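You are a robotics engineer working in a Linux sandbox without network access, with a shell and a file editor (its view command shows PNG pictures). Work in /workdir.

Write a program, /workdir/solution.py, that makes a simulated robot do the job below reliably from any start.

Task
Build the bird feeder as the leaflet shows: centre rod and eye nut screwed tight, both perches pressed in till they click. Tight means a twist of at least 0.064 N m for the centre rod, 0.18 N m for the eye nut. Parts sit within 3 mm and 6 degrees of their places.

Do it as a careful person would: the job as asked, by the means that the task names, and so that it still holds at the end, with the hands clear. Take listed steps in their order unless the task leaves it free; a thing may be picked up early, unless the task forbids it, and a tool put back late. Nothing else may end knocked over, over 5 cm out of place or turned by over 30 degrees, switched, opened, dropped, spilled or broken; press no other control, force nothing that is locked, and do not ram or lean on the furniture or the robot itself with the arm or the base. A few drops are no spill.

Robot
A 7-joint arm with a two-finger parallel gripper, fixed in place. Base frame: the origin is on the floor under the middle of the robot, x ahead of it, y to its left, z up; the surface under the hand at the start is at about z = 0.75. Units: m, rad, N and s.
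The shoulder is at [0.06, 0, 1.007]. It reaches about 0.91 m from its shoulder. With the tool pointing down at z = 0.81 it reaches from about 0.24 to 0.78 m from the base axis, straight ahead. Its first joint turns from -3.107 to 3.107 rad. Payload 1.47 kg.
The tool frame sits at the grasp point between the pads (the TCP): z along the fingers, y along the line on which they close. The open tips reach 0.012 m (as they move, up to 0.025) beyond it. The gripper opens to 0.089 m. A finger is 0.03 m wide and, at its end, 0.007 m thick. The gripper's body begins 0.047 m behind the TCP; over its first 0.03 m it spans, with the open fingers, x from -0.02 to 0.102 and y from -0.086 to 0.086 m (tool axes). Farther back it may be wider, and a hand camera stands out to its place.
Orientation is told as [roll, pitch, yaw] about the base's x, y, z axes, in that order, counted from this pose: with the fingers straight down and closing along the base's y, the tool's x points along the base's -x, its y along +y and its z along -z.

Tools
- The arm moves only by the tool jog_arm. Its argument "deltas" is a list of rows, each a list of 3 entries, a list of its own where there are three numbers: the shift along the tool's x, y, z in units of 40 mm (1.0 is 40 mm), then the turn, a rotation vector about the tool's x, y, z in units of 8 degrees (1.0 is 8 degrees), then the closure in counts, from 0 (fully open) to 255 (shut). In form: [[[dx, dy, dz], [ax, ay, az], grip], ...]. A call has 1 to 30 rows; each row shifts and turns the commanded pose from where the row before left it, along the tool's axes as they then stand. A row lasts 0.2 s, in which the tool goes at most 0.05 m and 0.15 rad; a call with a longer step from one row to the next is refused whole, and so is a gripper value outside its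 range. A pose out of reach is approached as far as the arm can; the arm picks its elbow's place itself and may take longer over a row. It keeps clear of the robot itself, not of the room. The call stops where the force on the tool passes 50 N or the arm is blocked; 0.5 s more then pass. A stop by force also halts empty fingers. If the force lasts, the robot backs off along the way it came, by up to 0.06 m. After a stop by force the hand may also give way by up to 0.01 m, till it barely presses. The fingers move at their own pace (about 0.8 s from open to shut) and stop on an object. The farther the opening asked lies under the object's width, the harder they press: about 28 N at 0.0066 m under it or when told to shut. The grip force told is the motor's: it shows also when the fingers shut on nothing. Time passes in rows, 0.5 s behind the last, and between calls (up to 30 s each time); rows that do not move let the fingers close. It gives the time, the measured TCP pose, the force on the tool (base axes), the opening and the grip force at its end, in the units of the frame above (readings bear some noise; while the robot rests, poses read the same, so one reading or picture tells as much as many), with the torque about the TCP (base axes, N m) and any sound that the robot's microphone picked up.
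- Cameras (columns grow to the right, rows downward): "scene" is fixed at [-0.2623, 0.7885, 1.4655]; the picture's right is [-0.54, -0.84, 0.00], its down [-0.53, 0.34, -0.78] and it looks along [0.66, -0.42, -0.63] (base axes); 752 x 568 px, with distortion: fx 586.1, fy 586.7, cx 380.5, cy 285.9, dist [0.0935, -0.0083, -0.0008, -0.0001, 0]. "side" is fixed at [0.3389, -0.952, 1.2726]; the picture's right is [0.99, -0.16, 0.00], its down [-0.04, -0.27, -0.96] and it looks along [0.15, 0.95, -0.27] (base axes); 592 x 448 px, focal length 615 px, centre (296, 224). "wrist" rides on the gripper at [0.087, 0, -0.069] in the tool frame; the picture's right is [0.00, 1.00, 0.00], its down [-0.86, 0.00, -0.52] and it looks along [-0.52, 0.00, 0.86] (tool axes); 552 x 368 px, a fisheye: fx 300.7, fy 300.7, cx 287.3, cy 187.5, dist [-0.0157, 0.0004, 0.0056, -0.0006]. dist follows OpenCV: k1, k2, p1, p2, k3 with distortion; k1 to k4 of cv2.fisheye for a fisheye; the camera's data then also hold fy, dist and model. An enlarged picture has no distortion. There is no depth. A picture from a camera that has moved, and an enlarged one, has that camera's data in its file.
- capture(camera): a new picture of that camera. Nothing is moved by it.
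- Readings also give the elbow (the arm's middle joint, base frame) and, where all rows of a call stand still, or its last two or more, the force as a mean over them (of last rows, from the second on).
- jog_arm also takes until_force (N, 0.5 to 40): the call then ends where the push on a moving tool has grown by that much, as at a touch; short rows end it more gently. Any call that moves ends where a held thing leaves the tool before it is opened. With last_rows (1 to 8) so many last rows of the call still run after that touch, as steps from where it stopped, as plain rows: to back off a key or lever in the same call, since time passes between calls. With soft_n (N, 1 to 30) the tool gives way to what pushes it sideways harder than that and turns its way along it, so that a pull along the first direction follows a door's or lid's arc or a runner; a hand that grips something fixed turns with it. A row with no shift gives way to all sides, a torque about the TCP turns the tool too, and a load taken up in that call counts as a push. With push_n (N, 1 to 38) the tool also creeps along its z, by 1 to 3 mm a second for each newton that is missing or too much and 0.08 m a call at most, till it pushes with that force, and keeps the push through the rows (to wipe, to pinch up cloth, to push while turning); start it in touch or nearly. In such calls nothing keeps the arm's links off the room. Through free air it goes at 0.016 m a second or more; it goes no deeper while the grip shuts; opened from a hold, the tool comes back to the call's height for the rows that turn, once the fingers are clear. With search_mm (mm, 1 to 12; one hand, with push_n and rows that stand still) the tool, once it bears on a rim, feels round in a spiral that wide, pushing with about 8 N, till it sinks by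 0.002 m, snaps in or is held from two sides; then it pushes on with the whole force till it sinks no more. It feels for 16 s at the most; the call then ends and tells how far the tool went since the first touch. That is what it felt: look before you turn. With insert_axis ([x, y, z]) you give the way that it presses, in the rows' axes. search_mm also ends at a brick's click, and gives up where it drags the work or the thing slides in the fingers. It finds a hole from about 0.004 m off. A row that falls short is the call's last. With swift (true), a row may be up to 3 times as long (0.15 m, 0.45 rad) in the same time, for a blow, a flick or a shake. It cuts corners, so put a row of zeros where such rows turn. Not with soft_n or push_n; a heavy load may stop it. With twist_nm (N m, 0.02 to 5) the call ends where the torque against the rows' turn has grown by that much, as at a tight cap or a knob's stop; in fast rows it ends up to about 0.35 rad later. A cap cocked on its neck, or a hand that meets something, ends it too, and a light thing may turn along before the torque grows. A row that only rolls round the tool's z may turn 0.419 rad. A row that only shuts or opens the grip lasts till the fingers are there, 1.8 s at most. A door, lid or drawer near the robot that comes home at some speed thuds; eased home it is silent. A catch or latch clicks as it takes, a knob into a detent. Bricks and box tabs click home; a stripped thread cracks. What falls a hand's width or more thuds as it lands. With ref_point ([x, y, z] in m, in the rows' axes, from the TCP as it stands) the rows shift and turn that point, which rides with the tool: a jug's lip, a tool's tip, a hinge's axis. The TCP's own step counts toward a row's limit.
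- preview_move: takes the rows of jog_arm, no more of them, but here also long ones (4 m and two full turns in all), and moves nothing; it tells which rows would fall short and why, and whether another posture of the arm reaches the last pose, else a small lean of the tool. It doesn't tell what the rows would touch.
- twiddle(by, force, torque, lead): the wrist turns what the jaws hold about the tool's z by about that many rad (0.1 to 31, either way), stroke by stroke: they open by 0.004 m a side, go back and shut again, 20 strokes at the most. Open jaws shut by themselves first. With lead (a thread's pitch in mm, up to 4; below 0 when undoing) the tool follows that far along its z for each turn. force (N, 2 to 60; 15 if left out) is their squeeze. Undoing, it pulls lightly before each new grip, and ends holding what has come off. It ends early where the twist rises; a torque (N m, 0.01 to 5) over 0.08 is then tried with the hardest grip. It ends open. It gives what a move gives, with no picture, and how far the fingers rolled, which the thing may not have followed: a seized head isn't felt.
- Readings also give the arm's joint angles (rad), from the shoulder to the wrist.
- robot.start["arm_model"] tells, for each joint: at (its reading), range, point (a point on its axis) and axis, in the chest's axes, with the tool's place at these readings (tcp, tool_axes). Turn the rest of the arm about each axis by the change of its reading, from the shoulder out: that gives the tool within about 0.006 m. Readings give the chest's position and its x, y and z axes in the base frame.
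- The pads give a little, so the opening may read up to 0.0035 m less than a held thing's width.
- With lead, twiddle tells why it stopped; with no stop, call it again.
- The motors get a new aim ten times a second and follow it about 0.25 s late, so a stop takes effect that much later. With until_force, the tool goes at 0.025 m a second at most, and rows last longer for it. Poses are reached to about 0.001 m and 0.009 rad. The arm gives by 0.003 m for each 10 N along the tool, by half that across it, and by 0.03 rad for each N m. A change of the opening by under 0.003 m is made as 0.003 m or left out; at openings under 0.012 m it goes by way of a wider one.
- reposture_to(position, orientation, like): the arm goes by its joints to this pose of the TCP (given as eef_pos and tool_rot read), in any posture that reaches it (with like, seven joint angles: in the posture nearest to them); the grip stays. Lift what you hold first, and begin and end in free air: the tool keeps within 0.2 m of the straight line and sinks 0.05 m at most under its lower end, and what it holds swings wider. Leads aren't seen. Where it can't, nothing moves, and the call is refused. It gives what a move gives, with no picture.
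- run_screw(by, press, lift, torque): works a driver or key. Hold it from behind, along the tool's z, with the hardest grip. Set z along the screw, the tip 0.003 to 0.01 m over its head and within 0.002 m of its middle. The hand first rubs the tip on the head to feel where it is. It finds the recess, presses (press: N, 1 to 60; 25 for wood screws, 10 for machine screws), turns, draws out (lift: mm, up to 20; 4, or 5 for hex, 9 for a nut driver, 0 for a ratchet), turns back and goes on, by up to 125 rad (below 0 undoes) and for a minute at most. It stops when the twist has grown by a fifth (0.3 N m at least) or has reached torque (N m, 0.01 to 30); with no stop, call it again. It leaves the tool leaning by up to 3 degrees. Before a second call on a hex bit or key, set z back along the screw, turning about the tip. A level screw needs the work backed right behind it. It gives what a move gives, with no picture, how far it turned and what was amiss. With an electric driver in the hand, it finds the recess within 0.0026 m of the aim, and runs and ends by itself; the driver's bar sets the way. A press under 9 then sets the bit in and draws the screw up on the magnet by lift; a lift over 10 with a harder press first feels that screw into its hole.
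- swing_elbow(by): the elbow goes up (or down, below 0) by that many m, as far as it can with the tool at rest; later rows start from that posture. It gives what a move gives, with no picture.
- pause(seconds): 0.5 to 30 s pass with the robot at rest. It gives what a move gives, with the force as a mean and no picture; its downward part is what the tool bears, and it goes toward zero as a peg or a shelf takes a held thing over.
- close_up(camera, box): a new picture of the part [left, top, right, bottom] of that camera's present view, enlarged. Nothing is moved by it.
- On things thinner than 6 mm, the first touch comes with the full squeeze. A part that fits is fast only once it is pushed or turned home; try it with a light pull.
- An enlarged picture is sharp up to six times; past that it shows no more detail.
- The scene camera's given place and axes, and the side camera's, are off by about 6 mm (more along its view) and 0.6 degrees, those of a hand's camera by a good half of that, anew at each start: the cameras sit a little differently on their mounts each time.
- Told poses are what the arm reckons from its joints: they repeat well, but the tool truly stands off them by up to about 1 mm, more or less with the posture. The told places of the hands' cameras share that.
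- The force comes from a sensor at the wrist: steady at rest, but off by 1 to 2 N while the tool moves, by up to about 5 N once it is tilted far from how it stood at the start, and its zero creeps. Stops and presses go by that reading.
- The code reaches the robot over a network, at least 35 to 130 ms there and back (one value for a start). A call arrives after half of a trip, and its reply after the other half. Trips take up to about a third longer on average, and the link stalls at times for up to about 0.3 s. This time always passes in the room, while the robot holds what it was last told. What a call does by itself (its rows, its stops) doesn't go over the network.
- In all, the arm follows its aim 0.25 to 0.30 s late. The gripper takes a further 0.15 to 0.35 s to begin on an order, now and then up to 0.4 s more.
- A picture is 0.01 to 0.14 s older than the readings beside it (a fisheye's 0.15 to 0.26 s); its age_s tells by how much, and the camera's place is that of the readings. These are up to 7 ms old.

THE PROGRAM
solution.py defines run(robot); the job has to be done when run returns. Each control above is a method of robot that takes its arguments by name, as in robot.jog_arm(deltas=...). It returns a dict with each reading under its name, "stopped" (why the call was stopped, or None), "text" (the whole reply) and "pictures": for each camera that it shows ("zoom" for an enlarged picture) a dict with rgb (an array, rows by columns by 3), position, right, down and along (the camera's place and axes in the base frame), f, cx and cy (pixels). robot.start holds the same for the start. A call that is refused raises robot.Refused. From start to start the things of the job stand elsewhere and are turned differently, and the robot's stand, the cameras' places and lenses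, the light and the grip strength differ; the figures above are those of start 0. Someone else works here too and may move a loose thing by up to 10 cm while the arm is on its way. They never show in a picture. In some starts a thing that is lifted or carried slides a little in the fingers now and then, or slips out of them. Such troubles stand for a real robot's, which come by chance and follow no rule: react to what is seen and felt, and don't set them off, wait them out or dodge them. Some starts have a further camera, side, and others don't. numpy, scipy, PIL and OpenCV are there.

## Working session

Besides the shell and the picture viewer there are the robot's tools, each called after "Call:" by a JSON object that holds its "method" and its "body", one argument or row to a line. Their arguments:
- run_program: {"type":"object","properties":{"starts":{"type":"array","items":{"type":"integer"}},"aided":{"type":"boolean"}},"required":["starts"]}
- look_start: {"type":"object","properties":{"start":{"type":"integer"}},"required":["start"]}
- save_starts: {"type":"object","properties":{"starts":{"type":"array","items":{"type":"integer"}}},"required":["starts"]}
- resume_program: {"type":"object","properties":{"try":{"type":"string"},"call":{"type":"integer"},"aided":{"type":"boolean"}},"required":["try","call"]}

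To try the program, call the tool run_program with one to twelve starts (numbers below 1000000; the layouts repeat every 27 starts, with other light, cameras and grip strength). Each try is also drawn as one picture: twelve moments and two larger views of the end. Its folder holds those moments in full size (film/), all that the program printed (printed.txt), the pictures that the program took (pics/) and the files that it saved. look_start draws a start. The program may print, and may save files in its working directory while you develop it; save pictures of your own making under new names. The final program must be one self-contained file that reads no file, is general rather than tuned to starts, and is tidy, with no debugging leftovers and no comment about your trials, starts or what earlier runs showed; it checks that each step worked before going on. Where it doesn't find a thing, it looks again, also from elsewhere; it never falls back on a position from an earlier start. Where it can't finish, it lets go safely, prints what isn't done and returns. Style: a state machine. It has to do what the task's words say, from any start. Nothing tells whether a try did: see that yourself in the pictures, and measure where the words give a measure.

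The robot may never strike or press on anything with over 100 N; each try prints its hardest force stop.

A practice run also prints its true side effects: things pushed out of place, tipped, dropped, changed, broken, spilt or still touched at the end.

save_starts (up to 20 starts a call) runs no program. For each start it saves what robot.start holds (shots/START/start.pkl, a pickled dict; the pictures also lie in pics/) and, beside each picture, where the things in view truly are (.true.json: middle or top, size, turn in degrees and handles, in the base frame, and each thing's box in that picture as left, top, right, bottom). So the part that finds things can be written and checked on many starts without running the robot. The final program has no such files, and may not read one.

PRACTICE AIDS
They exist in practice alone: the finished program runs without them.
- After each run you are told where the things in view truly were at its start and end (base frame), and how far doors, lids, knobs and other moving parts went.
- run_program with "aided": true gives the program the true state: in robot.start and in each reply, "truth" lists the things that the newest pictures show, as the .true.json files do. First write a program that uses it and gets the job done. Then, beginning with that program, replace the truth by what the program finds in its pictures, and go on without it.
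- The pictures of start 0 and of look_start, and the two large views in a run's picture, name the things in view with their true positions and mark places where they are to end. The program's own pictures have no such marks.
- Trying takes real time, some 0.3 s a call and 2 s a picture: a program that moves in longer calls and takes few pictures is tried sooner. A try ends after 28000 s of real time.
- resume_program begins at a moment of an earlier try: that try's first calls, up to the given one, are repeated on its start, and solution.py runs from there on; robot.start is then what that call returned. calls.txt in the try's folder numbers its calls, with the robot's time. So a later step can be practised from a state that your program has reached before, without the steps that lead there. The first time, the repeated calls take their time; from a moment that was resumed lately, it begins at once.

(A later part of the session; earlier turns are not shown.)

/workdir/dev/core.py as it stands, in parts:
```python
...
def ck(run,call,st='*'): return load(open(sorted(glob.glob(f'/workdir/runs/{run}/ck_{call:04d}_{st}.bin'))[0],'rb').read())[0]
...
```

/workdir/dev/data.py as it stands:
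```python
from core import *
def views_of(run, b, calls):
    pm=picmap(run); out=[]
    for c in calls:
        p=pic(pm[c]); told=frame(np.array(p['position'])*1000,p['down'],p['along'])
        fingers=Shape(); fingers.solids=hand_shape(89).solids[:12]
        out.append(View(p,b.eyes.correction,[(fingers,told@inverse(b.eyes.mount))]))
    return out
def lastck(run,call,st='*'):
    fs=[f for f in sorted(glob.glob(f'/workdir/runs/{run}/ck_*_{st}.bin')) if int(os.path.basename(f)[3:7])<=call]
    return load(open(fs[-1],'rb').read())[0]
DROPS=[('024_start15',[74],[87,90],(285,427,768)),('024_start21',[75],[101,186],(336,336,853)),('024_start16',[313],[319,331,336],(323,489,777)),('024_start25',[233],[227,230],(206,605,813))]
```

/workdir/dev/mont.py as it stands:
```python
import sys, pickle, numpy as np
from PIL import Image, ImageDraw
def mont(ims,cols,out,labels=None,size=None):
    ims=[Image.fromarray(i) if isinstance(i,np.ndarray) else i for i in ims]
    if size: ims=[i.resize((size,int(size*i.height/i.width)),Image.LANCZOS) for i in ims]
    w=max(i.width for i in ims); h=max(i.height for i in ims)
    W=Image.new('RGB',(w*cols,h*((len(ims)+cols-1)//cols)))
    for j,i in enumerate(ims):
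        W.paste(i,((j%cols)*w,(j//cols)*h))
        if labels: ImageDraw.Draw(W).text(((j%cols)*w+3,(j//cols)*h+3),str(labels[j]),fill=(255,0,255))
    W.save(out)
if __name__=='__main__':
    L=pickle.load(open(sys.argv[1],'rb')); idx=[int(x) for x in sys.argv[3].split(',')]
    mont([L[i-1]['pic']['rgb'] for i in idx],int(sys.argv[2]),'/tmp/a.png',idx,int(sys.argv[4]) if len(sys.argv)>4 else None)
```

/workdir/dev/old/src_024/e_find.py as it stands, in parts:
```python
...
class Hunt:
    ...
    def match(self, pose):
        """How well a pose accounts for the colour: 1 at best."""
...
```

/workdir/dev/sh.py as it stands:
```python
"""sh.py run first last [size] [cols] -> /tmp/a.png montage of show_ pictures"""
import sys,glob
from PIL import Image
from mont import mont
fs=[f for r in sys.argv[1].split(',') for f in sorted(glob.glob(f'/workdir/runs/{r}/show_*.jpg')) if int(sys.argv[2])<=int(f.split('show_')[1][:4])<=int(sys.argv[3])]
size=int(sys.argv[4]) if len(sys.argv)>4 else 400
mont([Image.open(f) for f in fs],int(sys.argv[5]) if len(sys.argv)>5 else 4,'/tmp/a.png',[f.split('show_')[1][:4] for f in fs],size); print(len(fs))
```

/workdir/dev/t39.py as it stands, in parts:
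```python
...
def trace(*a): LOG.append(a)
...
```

View /workdir/runs/034_start2720/film.png

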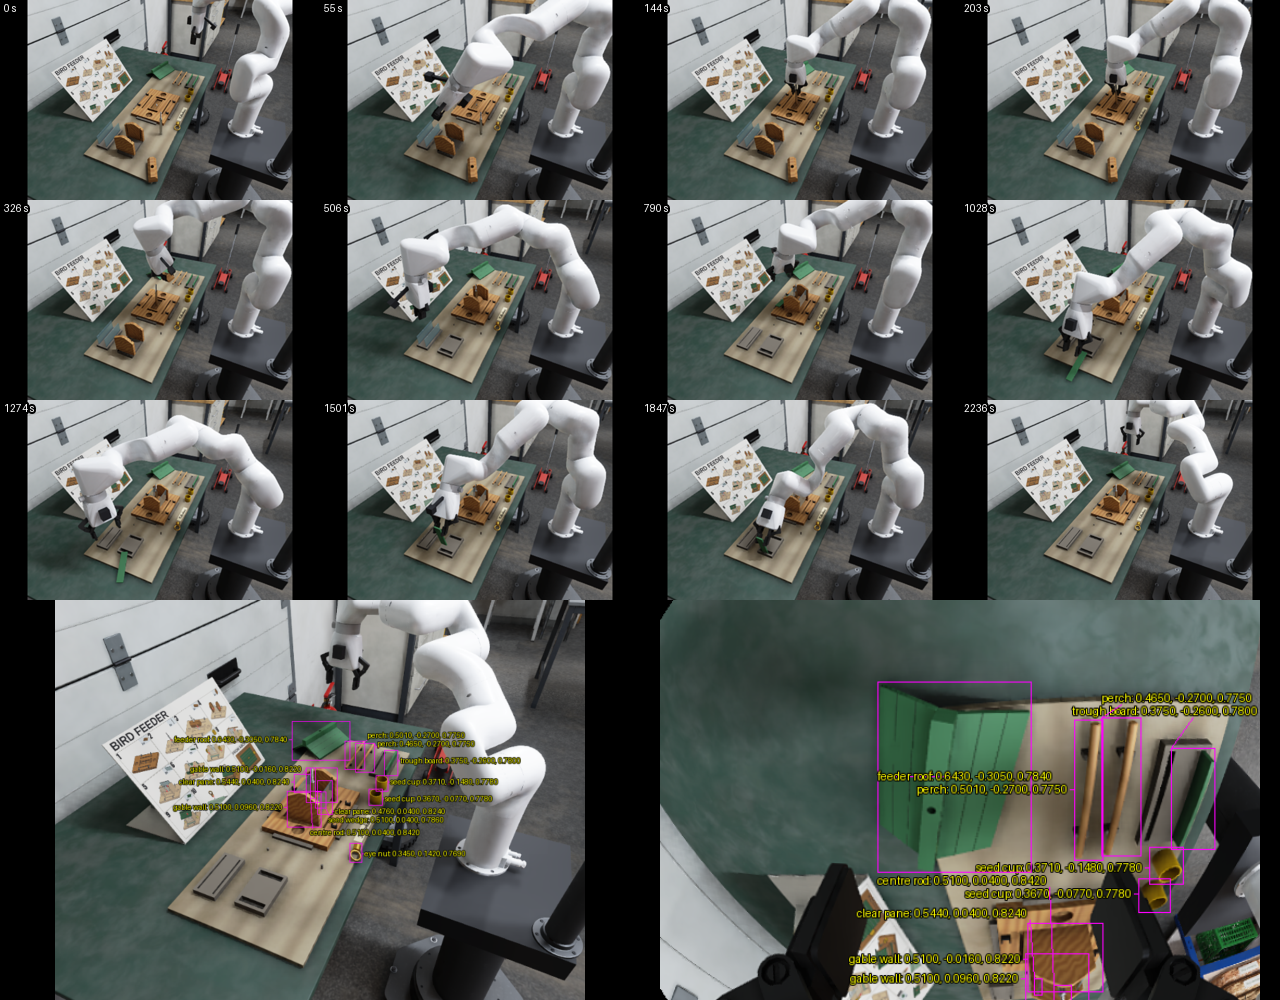

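```bash
cd /workdir/dev; sed -n 1,60p src/b_shapes.py; cat > t48.py <<'E'
from data import *
import re
for d in sorted(glob.glob('/workdir/runs/0[23]*')):
    run=os.path.basename(d)
    if not os.path.exists(d+'/trace.txt') or int(run[:3])<24: continue
    T=open(d+'/trace.txt').read().split('\n')
    for i,l in enumerate(T):
        m=re.match(r'\s*\[(\d+)\] t=\d+ set_down (.*(trough|pane).*)',l)
        if m:
            try: b=ck(run,int(m[1]),'set_down')
            except Exception: continue
            mv=next((x for x in T[i:i+14] if 'moved' in x),'')
            print(run,m[1],m[2][:12],b.target[:3,3].round(),b.target[2,:3].round(2),mv.strip()[:60])
E
python3 t48.py
```

```text
# ----------------------------------------------------------------------------------------------
# The kit and the gripper. The board's frame lies on its top, under the middle of the feeder floor;
# x points to the rack of the trough boards. A part's frame lies in the middle of its foot.
# ----------------------------------------------------------------------------------------------
FLOOR_TOP = 18.0
TABLE_TOP = -12.0
TABLE_EDGE = -204.0
GROOVE_LIP = 97.8
WIDE_OPEN = 88.8
SIDES = (-1, 1)
DOWN = turn(np.pi * Y)
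HALF_TURN = turn(np.pi * Z)
PADS = shift(10 * Z)


def floor_shape():
    shape = Shape().box(0, 0, 0, 240, 190, FLOOR_TOP, drawn=False)
    shape.loop(rectangle(0, 0, FLOOR_TOP, 240.6, 190.6)).loop(rectangle(0, 0, FLOOR_TOP, 88.4, 36.4))
    for side in SIDES:
        shape.loop(rectangle(side * 56, 0, FLOOR_TOP, 12.4, 60.4))
        shape.loop(rectangle(0, side * 59, FLOOR_TOP, 124.4, 6.4))
        shape.loop(ring((side * 94, 0, FLOOR_TOP), 17.2, count=36))
    return shape


def fittings_shape():
    """The racks, rests, pegs and fences on the board, and the clips on the floor."""
    shape = Shape().box(-295, -10, 0, 106, 75, 15.3).box(-295, 103, 0, 122, 58, 13.5).box(300, -115, 0, 138, 58, 11)
    shape.box(-175, 40, 0, 5, 5, 8, drawn=False).box(-175, -105, 0, 5, 5, 15, drawn=False)
    for side in SIDES:
        shape.loop(rectangle(-295 + side * 40, -10, 15.3, 12.9, 60.8))
        shape.loop(rectangle(-295, 103 + side * 20, 13.5, 109.5, 4))
        shape.loop(rectangle(300, -115 + side * 20, 11, 126, 7))
        shape.box(side * 127, 0, 0, 11.6, 113.6, 8.3).box(0, side * 102, 0, 144, 11.6, 8.3)
        for other in SIDES:
            shape.box(side * 50, other * 84.2, FLOOR_TOP, 5.5, 15.9, 14)
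            shape.box(310 + side * 50, -27 + other * 18, 0, 6, 17, 14, drawn=False)
    return shape


def leaflet_shape():
    """The leaflet on its easel, with the middle of its foot as origin."""
    top = 300 * np.array([0, np.sin(rad(30)), np.cos(rad(30))])
    face = np.array([(-211, 0, 0), (211, 0, 0), top + 211 * X, top - 211 * X])
    return Shape().loop(face).hull(face, face[2:] * (1, 1.3, 0))


def rod_shape():
    shape = Shape().cylinder((0, 0, 0), (0, 0, 105), 5.9).cylinder((0, 0, 105), (0, 0, 146), 3, ends=False)
    return shape.loop(ring((0, 0, 147), 2.25, count=12))


def across_y(x, profile):
    """The outline, at this x, of which the profile gives the half with y above zero."""
    return [(x, y, z) for y, z in profile] + [(x, -y, z) for y, z in profile[::-1]]


def wedge_shape():
    return Shape().prism(across_y(-44, [(18, 0), (18, 21.5), (8, 36)]), 88 * X).loop(ring((0, 0, 36), 6.5))

025_start9 522 second troug [-320. -125.    0.] [ 0. -0.  1.] moved [  -0.3     2.44   28.41 -179.47    1.73    0.06] TRUE
026_start2 528 first trough [-260. -125.    0.] [-0.  0.  1.] moved [  0.14  -7.59   2.84 -86.94  -0.56   0.57] TRUE [-0. 
029_start1086 415 second pane [ 55. -65.  59.] [ 0.99  0.1  -0.  ] 
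030_start1097 386 second pane [30. 65. 59.] [ 0.99 -0.1  -0.  ] moved [  -0.09   -0.05   -0.61    0.14    0.04 -177.98]
030_start1099 319 first pane [30. 65. 59.] [ 0.99 -0.1  -0.  ] moved [ 0.06 -0.34  0.53 -0.    0.02  2.21]
034_start2714 738 second pane [ -5. -65.  59.] [ 0.99 -0.1  -0.  ] moved [  -0.61    0.04   59.74 -179.69   -4.81    0.79]
034_start2720 498 first trough [-346.    4.   65.] [ 0.98 -0.17 -0.  ] moved [-30.03  59.21  28.19 140.77 110.39   2.26]
034_start2720 564 first trough [-346.  -24.   65.] [0.98 0.17 0.  ] moved [-28.55 -58.12   0.57   0.39   0.3  -76.82]
034_start2720 631 first trough [-346.  -24.   65.] [0.98 0.17 0.  ] moved [-29.47 -59.87   3.    -1.78   1.09 -75.99]
034_start2720 673 first trough [-346.    4.   65.] [-0.98  0.17 -0.  ] moved [   1.35   -1.61   26.33   17.01 -177.83   -0.72]
034_start2720 748 first trough [-346.    4.   65.] [ 0.98 -0.17 -0.  ] moved [-30.56  58.63  26.13 141.27 109.44   2.62]
034_start2720 805 first trough [-346.  -24.   65.] [-0.98 -0.17  0.  ] moved [ 29.08  59.32  -0.69  -3.75  -0.86 104.35]
034_start2720 849 first trough [-346.  -24.   65.] [0.98 0.17 0.  ] moved [ -28.93  -59.25   30.44  140.47 -109.81   -1.85]
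034_start2720 912 first trough [-346.    4.   65.] [-0.98  0.17 -0.  ] moved [  30.18  -59.03   28.81  109.75 -141.09   -2.28]
034_start2720 980 first trough [-346.  -24.   65.] [0.98 0.17 0.  ] moved [ -28.28  -57.62   25.52  141.1  -108.57   -2.72]
034_start2720 1027 first trough [-346.    4.   65.] [ 0.98 -0.17 -0.  ] moved [-29.67  59.68  26.26 141.45 110.5    3.83]
```

```bash
cd /workdir/dev; python3 sh.py 034_start2720 479 712 260 6; cd /workdir/runs/034_start2720; tail -n 75 trace.txt | grep -v "find first" | cut -c1-170
```

```text
49
    [1020] t=1829 carry first trough board
    [1024] t=1841 line_up first trough board
    in hand 0.69 0.71 169.87 [ 0.02 -0.04 -0.12 -0.06 -0.31 -0.39 -0.32 -0.38] [ 3.74 -0.   -2.21 -0.    0.45  0.  ] 
    [1027] t=1842 set_down first trough board
    set 0.89 [ 0.19  0.46  0.88 -0.05 -0.17  0.05] [-0.9 -1.7  0.9] 27.90 stopped in row 17: t
    [1030] t=1850 locate first trough board
    close [(1042, 1.1, 0.85), (802, 0.97, 0.74), (744, 1.02, 0.66)]
    moved [-29.67  59.68  26.26 141.45 110.5    3.83] 
    SETBACK it has moved
    [1040] t=1871 recover first trough board
    [1042] t=1878 locate first trough board
    close [(1211, 1.35, 0.81), (1194, 1.33, 0.81), (818, 1.2, 0.61)]
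    moved [ -0.24   0.13  27.68  -0.59 179.74   0.31] 
    [1053] t=1896 take first trough board
    plan 13.03 False True 28 [ 0.   2.4 14. ] [ 0.87 -0.5   0.  ] 0.00 [-0.24  0.97  0.02] [-0.98  0.17 -0.  ]
    hover 0.96 [ 0.31 -0.81 -0.25 -0.06  0.02  0.11]
    gap 27.90 [-1.03 -1.39  0.7 ] [ 0.03  0.13 -0.24 -0.26 -0.12  0.01] None
    [1061] t=1918 lift first trough board
    in hand 0.77 0.79 146.00 [ 0.01 -0.02 -0.32 -0.05 -0.37 -0.42 -0.5  -0.5 ] [ 0.53  0.   -1.49  0.    0.17  0.  ] 
    [1065] t=1921 carry first trough board
    [1069] t=1933 line_up first trough board
    in hand 0.64 0.69 144.87 [ 0.06  0.07 -0.06  0.03 -0.27 -0.24 -0.24 -0.32] [ 6.82 -0.    8.13  0.    1.69 -0.  ] 
    [1072] t=1934 measure first trough board
    SETBACK it slipped out of the fingers
    [1073] t=1938 recover first trough board
    heard: thud
    [1075] t=1941 search first trough board
    close [(8, 0.07, 0.31), (4, 0.03, 0.33), (3, 0.03, 0.32)]
    close [(57, 0.14, 0.38), (54, 0.13, 0.38), (54, 0.13, 0.38)]
    close [(66, 0.18, 0.49), (52, 0.12, 0.38), (50, 0.12, 0.39)]
    close [(152, 0.23, 0.6), (146, 0.22, 0.6), (144, 0.22, 0.59)]
    [1157] t=2097 locate first trough board
    close [(173, 0.17, 0.9), (129, 0.21, 0.56), (73, 0.12, 0.56)]
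    SETBACK it is not where it was
    [1167] t=2119 recover first trough board
    [1169] t=2125 search first trough board
    close [(209, 0.24, 0.79), (207, 0.26, 0.72), (178, 0.18, 0.89)]
    [1192] t=2163 locate first trough board
    close [(216, 0.22, 0.87), (214, 0.22, 0.87), (211, 0.22, 0.87)]
    moved [ 1.26 -1.21  0.24 -1.5  -0.03  0.13] 
    [1201] t=2181 take first trough board
    [1201] t=2181 shove first trough board
    SETBACK the fingers can't get at it
    [1201] t=2181 recover first trough board
    [1203] t=2191 locate first trough board
    close [(207, 0.2, 0.91), (187, 0.21, 0.8), (119, 0.25, 0.44)]
    moved [ -29.28    5.17  -21.93   -0.4  -172.72   50.57] 
    SETBACK it has moved
    [1212] t=2206 recover first trough board
    [1214] t=2212 locate first trough board
    close [(170, 0.28, 0.81), (154, 0.16, 0.88), (153, 0.15, 0.89)]
    moved [ 18.83 -28.54 -39.59   0.35 174.54 -43.91] 
    SETBACK it has moved
    [1224] t=2230 give_up first trough board
    GIVE UP
    [1226] t=2236 report first trough board
    end 2236.10
```

```bash
cd /workdir/runs/034_start2719; awk '/locate first pane/{f=1} /locate first seed/{f=0} f' trace.txt | cut -c1-170 | grep -v "^    \[.*\(carry\|lift\|release\|choose\)" | head -170; grep inspect trace.txt
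```

```text
    [277] t=480 locate first pane
    seen at 0.76 0.81 [ 0.2   1.29 -4.68  2.15  2.   -0.42]
    moved [ 0.06 -0.47 -0.04  0.01  0.   -0.  ] 
    [284] t=492 take first pane
    plan 0.70 True False 3 [28  0 40] [ 0.  0. -1.] 0.00 [ 0. -0.  1.] [ 0. -0.  1.]
    hover 0.95 [ 0.04  1.1   0.07  0.08 -0.11 -0.07]
    gap 2.70 [-0.28 -0.57  0.69] [ 0.12 -0.18 -0.27  0.14  0.09  0.13] None
    in hand 0.88 0.88 255.44 [ 0.   -0.   -0.37] [-0.55  0.    0.43  0.    0.15  0.  ] 
    [300] t=516 line_up first pane
    floor 0.95 351.00 [-0.49  0.03  0.2  -0.02 -0.01 -0.04]
    in hand 0.88 0.88 256.84 [-0.02 -0.01 -0.34] [ 0.26  0.   -0.34  0.    0.25  0.  ] 
    [305] t=518 slide_in first pane
    down -0.59 [ 0.29 -0.51 -0.59 -0.43  0.04  0.33] [-0.8 -1.   3.7] 2.70 
    [317] t=534 check first pane
    floor 0.94 244.30 [ 0.33 -0.33 -0.11  0.01  0.01  0.01]
    check 3 0.97 206.00 [ 0.   -0.5   0.22  0.15  0.01  0.31] 
    walls 111.76
    [324] t=539 locate second pane
    seen at 0.74 0.81 [-0.23 -0.26  3.68 -0.87  0.14  0.02]
    moved [ 0.06 -0.16  0.11  0.01  0.   -0.05] 
    [332] t=551 take second pane
    plan 0.70 True False 3 [28  0 40] [ 0.  0. -1.] 0.00 [ 0. -0.  1.] [ 0. -0.  1.]
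    hover 0.94 [-0.27  0.85  0.    0.05 -0.09  0.02]
    gap 2.70 [-0.33 -0.75  0.8 ] [ 0.18  0.29 -0.92  0.43 -0.02  0.08] None
    in hand 0.90 0.90 260.41 [ 0.    0.   -0.42] [-0.79 -0.    0.67  0.    0.2   0.  ] 
    [348] t=576 line_up second pane
    floor 0.94 341.00 [ 0.2   0.15 -0.16  0.   -0.01  0.02]
    in hand 0.70 0.90 243.93 [ 0.19  0.19 -0.16] [-1.04  0.    1.62  0.    3.54  0.  ] 
    [353] t=577 measure second pane
    in hand 0.87 0.89 307.68 [ 0.02  0.02 -0.44] [-0.94  0.    1.56 -0.    3.44 -0.  ] 
    [361] t=588 line_up second pane
    floor 0.95 315.00 [-0.24  0.16  0.07  0.01 -0.02  0.02]
    in hand 0.70 0.89 245.93 [ 0.19  0.19 -0.19] [-0.84  0.    1.76  0.    3.55  0.  ] 
    [366] t=590 measure second pane
    in hand 0.88 0.88 306.68 [-0.   -0.   -0.47] [-0.96 -0.    1.29 -0.    3.46  0.  ] 
    [374] t=601 line_up second pane
    floor 0.96 315.00 [-0.06 -0.06 -0.14  0.   -0.01 -0.  ]
    in hand 0.71 0.89 244.92 [ 0.18  0.18 -0.17] [-0.79  0.    1.48  0.    3.46  0.  ] 
    [379] t=603 slide_in second pane
    down 3.75 [ 0.66  0.8   3.75  0.06 -0.05 -0.33] [ 0.6 -2.2  2.5] 2.70 stopped in row 15: t
    [391] t=619 check second pane
    floor 0.97 207.14 [ 0.6   0.06  0.03  0.01  0.01 -0.02]
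    check 3 0.92 236.00 [-0.   -0.6   0.83  0.07 -1.71 -0.19] 
    walls 118.48
    SETBACK it does not sit in its place
    [399] t=635 recover second pane
    [401] t=638 locate second pane
    seen at 0.94 0.95 [ 0.02 -0.11 -0.12 -0.08 -0.04  0.03]
    moved [ 0.03  0.61 -2.05 -0.17 -0.05 -0.04] 
    [407] t=650 take second pane
    plan 0.89 True False 3 [28  0 40] [ 0.  0. -1.] 0.00 [-0.03  0.    1.  ] [ 0. -0.  1.]
    hover 0.95 [ 0.43  0.58  0.08  0.12 -0.12  0.02]
    gap 2.70 [-0.45 -0.63  0.85] [ 0.4   0.05  0.05 -0.39 -0.04 -0.07] None
    in hand 0.92 0.93 105.97 [ 0.   -0.05 -0.38] [-1.01 -0.   -0.1   0.    0.03  0.  ] 
    [422] t=674 line_up second pane
    floor 0.95 314.00 [-0.46 -0.04  0.01  0.01 -0.01  0.01]
    in hand 0.90 0.90 242.93 [-0.   -0.   -0.37] [-0.92  0.   -0.55 -0.    0.    0.  ] 
    [427] t=675 slide_in second pane
    down -0.48 [-0.34  0.09 -0.48 -0.12  0.22 -0.33] [-0.4 -1.3  2.4] 2.70 
    [439] t=691 check second pane
    floor 0.97 209.26 [ 0.03  0.12  0.03  0.    0.01 -0.04]
    check 3 0.82 244.00 [-0.   -1.99 -1.51  0.69  5.89 -0.29] 
    check 4 0.85 374.00 [ 0.   -2.05 -1.66  0.39  5.77 -0.34] 
    check 5 0.84 530.00 [-0.   -0.01 -4.47 -0.18  5.36 -0.48] 
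    check 6 0.81 640.00 [-0.   -0.26 -4.13  0.06  5.45 -0.44] 
    walls 118.74
    SETBACK it does not sit in its place
    [460] t=735 recover second pane
    [462] t=739 locate second pane
    seen at 0.95 0.96 [-0.1   0.01 -0.04  0.02  0.2  -0.06]
    moved [-0.11 -0.27  0.06  0.03  0.21  0.  ] 
    [468] t=747 take second pane
    plan 1.42 True False 3 [28  0 50] [-0.21  0.   -0.98] 0.00 [-0.1  0.   1. ] [ 0. -0.  1.]
    hover 0.92 [ 1.17 -0.71  0.06  0.04 -0.02  0.16]
    gap 2.70 [-0.49 -0.65  0.47] [ 0.37  0.1   0.38 -0.13  0.26  0.08] None
    in hand 0.92 0.92 150.93 [-0.   -0.   -0.33] [-0.29 -0.    1.27  0.    0.01  0.  ] 
    [482] t=765 line_up second pane
    floor 0.92 338.60 [ 0.05 -0.23 -0.06 -0.01  0.01  0.02]
    in hand 0.91 0.91 252.79 [ 0.    0.   -0.36] [ 0.5  -0.    0.26  0.   -0.2   0.  ] 
    [487] t=766 slide_in second pane
    down 4.21 [ 0.73 -0.74  4.21 -0.17 -0.39  0.46] [-0.3 -1.   0. ] 2.70 stopped in row 15: t
    [500] t=784 check second pane
    floor 0.96 208.09 [ 0.05  0.23  0.08  0.01  0.   -0.01]
    check 3 0.43 247.00 [ 0.   -1.76 -3.06 -0.01  0.26  0.4 ] 
    check 4 0.38 380.00 [ 0.   -1.72 -3.1   0.02  0.12  0.32] 
    check 5 0.48 528.00 [-0.   -0.03 -3.83 -2.22  0.47  2.28] 
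    check 6 0.44 626.00 [-0.    0.19 -4.09 -1.91 -2.34 -0.27] 
    walls 111.69
    SETBACK it does not sit in its place
    [522] t=820 recover second pane
    [524] t=824 locate second pane
    seen at 0.56 0.92 [ 3.16 -3.07 -1.61  0.07 -5.56  0.61]
    moved [ 3.16 -2.95 -1.54  0.12 -5.56  0.59] 
    [530] t=832 take second pane
    plan 1.55 True False 3 [28  0 50] [-0.21  0.   -0.98] 0.00 [-0.14  0.03  0.99] [ 0. -0.  1.]
    hover 0.94 [-0.3   1.23 -0.05  0.24 -0.25  0.13]
    gap 3.20 [-0.33 -0.56  0.49] [ 0.13 -0.39  1.01  0.35 -0.21  0.03] None
    in hand 0.90 0.91 163.96 [-0.01 -0.01 -0.31] [-0.98  0.    0.96  0.    1.1  -0.  ] 
    [546] t=860 line_up second pane
    floor 0.90 349.56 [-0.23 -0.28 -0.1  -0.    0.01  0.01]
    in hand 0.76 0.90 252.88 [ 0.14  0.14 -0.2 ] [-1.12 -0.    1.48  0.   -2.15  0.  ] 
    [551] t=862 measure second pane
    in hand 0.89 0.89 322.33 [-0.  -0.  -0.4] [-0.92 -0.    1.4   0.   -2.32  0.  ] 
    [559] t=871 line_up second pane
    floor 0.93 310.53 [ 0.12  0.05  0.07  0.01  0.01 -0.  ]
    in hand 0.74 0.89 249.73 [ 0.15  0.15 -0.18] [-1.05 -0.    1.52 -0.   -2.19  0.  ] 
    [564] t=872 measure second pane
    in hand 0.90 0.89 328.33 [-0.   -0.   -0.42] [-1.01 -0.    0.95  0.   -2.31  0.  ] 
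    [572] t=882 line_up second pane
    floor 0.92 310.54 [-0.    0.15  0.01  0.    0.01 -0.  ]
    in hand 0.74 0.89 251.87 [ 0.14  0.14 -0.19] [-1.1  -0.    1.62 -0.   -2.3   0.  ] 
    [577] t=884 slide_in second pane
    down 1.32 [-0.8  -0.22  1.32 -0.35 -0.07 -0.19] [-0.4 -0.4  1.2] 2.70 stopped in row 15: t
    [589] t=900 check second pane
    floor 0.97 207.17 [ 0.18 -0.05 -0.08 -0.01 -0.    0.01]
    check 3 0.44 237.00 [-0.   -0.52 -3.96  0.01 -0.5   0.43] 
    check 4 0.40 372.00 [-0.   -1.17 -3.22  0.07  0.04  0.66] 
    check 5 0.56 532.00 [-0.   -0.91 -1.95 -0.18 -1.6   1.17] 
    walls 118.63
    SETBACK it does not sit in its place
    [605] t=928 recover second pane
    [607] t=931 locate second pane
    seen at 0.69 0.92 [ 2.52 -0.18 -2.45  0.19 -5.61  0.71]
    moved [ 2.52  0.08 -2.73  0.18 -5.62 -1.12] 
    [615] t=945 take second pane
    plan 1.48 True False 3 [28  0 50] [-0.21  0.   -0.98] 0.00 [-0.13 -0.    0.99] [ 0. -0.  1.]
    hover 0.73 [ 0.   -0.45  0.01  0.17 -0.17  0.1 ]
    gap 2.70 [-0.08 -0.4   0.65] [ 0.13  0.    0.14 -0.01 -0.17 -0.11] None
    in hand 0.96 0.96 143.96 [-0.    0.   -0.29] [-0.92  0.    1.07  0.    0.44  0.  ] 
    [631] t=974 line_up second pane
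    floor 0.92 313.61 [-0.01  0.11  0.03  0.    0.01  0.02]
    in hand 0.89 0.89 248.24 [-0.   -0.   -0.35] [-0.8  -0.    0.41 -0.   -0.2   0.  ] 
    [636] t=975 slide_in second pane
    down -0.01 [-1.09  0.44 -0.01  0.04  0.17  0.11] [-1.4 -0.2  3.6] 2.70 
    [648] t=992 check second pane
    floor 0.97 208.09 [-0.04 -0.22 -0.01 -0.    0.   -0.03]
    check 3 0.92 236.00 [-0.   -0.43  0.57  0.12  0.39  0.28] 
    [654] t=996 locate first trough board
    seen at 0.84 0.84 [ 0.02  0.01  0.02  0.01 -0.01  0.  ]
    moved [ 0.34  0.43  0.35  0.   -0.    0.07] 
    [665] t=1018 take first trough board
    plan 2.10 True False 6 [70.    0.   15.47] [-0.34  0.   -0.94] 0.00 [-0.  0.  1.] [ 0. -0.  1.]
    hover 0.97 [ 0.07 -0.   -0.19 -0.02  0.   -0.05]
    gap 6.00 [-0.21 -0.35  0.55] [-0.46  0.29  0.37 -0.1  -0.26  0.08] None
    in hand 0.79 0.83 206.00 [ 0.13  0.12 -0.25] [-2.45  0.    2.32 -0.    0.77 -0.  ] 
    [680] t=1044 line_up first trough board
    floor 0.80 147.00 [-0.27  0.01  0.05  0.01 -0.    0.02]
    in hand 0.88 0.86 176.00 [-0.01 -0.1  -0.11] [ 3.24  0.    0.95 -0.   -0.14 -0.  ] 
    [685] t=1046 tilt_in first trough board
    stage 9.25 [ -3.07  -2.04   9.57 -12.06   2.24   0.13] [-0.5 -1.1  3.8] 6.00 
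    stage 6.76 [ -0.42   0.6    7.1  -12.31   2.37   0.13] [-4.  -0.6  1.6] 6.00 
    stage 4.26 [ 0.25  0.86  4.26 -0.45  0.17  0.17] [-1.3  2.6  2.9] 6.00 
    down 4.46 [ 0.32  0.79  4.46 -0.45  0.17  0.17] [-0.8  0.7  1.3] 6.00 stopped in row 2: th
    down 4.20 [ 0.28  0.86  4.2  -0.45  0.34  0.17] [-0.4  1.5 10.1] 6.00 
    SETBACK it does not go in
    [691] t=1054 recover first trough board
    [693] t=1057 measure first trough board
    in hand 0.81 0.82 308.08 [ 0.07 -0.08 -0.36] [-0.77 -0.    0.07 -0.    0.21 -0.  ] 
    [703] t=1070 line_up first trough board
    floor 0.80 140.00 [ 0.38  0.12  0.08  0.01 -0.   -0.09]
    in hand 0.87 0.92 175.00 [-0.03 -0.04 -0.07] [-0.81  0.    0.7  -0.   -3.81 -0.  ] 
    [708] t=1071 tilt_in first trough board
    stage 9.54 [ -3.79  -2.63   9.84 -11.7    2.09   0.24] [-0.3 -1.2  2.8] 6.00 
    stage 6.74 [ -0.43   0.15   7.06 -11.96   2.21   0.35] [-4.2 -0.3  2.7] 6.00 
    stage 2.98 [-0.09  0.63  2.98  0.14 -0.12  0.16] [-1.8  2.2 -0.3] 6.00 
    down -0.36 [-0.1   0.47 -0.36  0.3  -0.    0.11] [-0.8  2.1  1.4] 6.00 
    [715] t=1082 check first trough board
    floor 0.95 153.94 [ 0.06 -0.33 -0.04  0.01  0.01 -0.05]
    check 3 0.82 185.00 [ 0.27 -0.11 -0.55  0.01 -0.12  0.11] 
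    [721] t=1089 locate second trough board
    [1245] t=1930 inspect eye nut
    inspect centre rod 0.00 0.00
    inspect seed wedge 0.00 0.00
    inspect first gable wall 0.00 0.00
    inspect second gable wall 0.00 0.00
    inspect first pane 0.00 0.00
    inspect second pane 0.00 0.00
    inspect first trough board 0.00 0.00
    inspect second trough board 0.94 186.00
    inspect first seed cup 0.82 47.65
    inspect second seed cup 0.81 49.96
    inspect first perch 0.46 10.19
    inspect second perch 0.74 168.67
    inspect roof 0.88 605.21
    inspect eye nut 0.80 81.14
```

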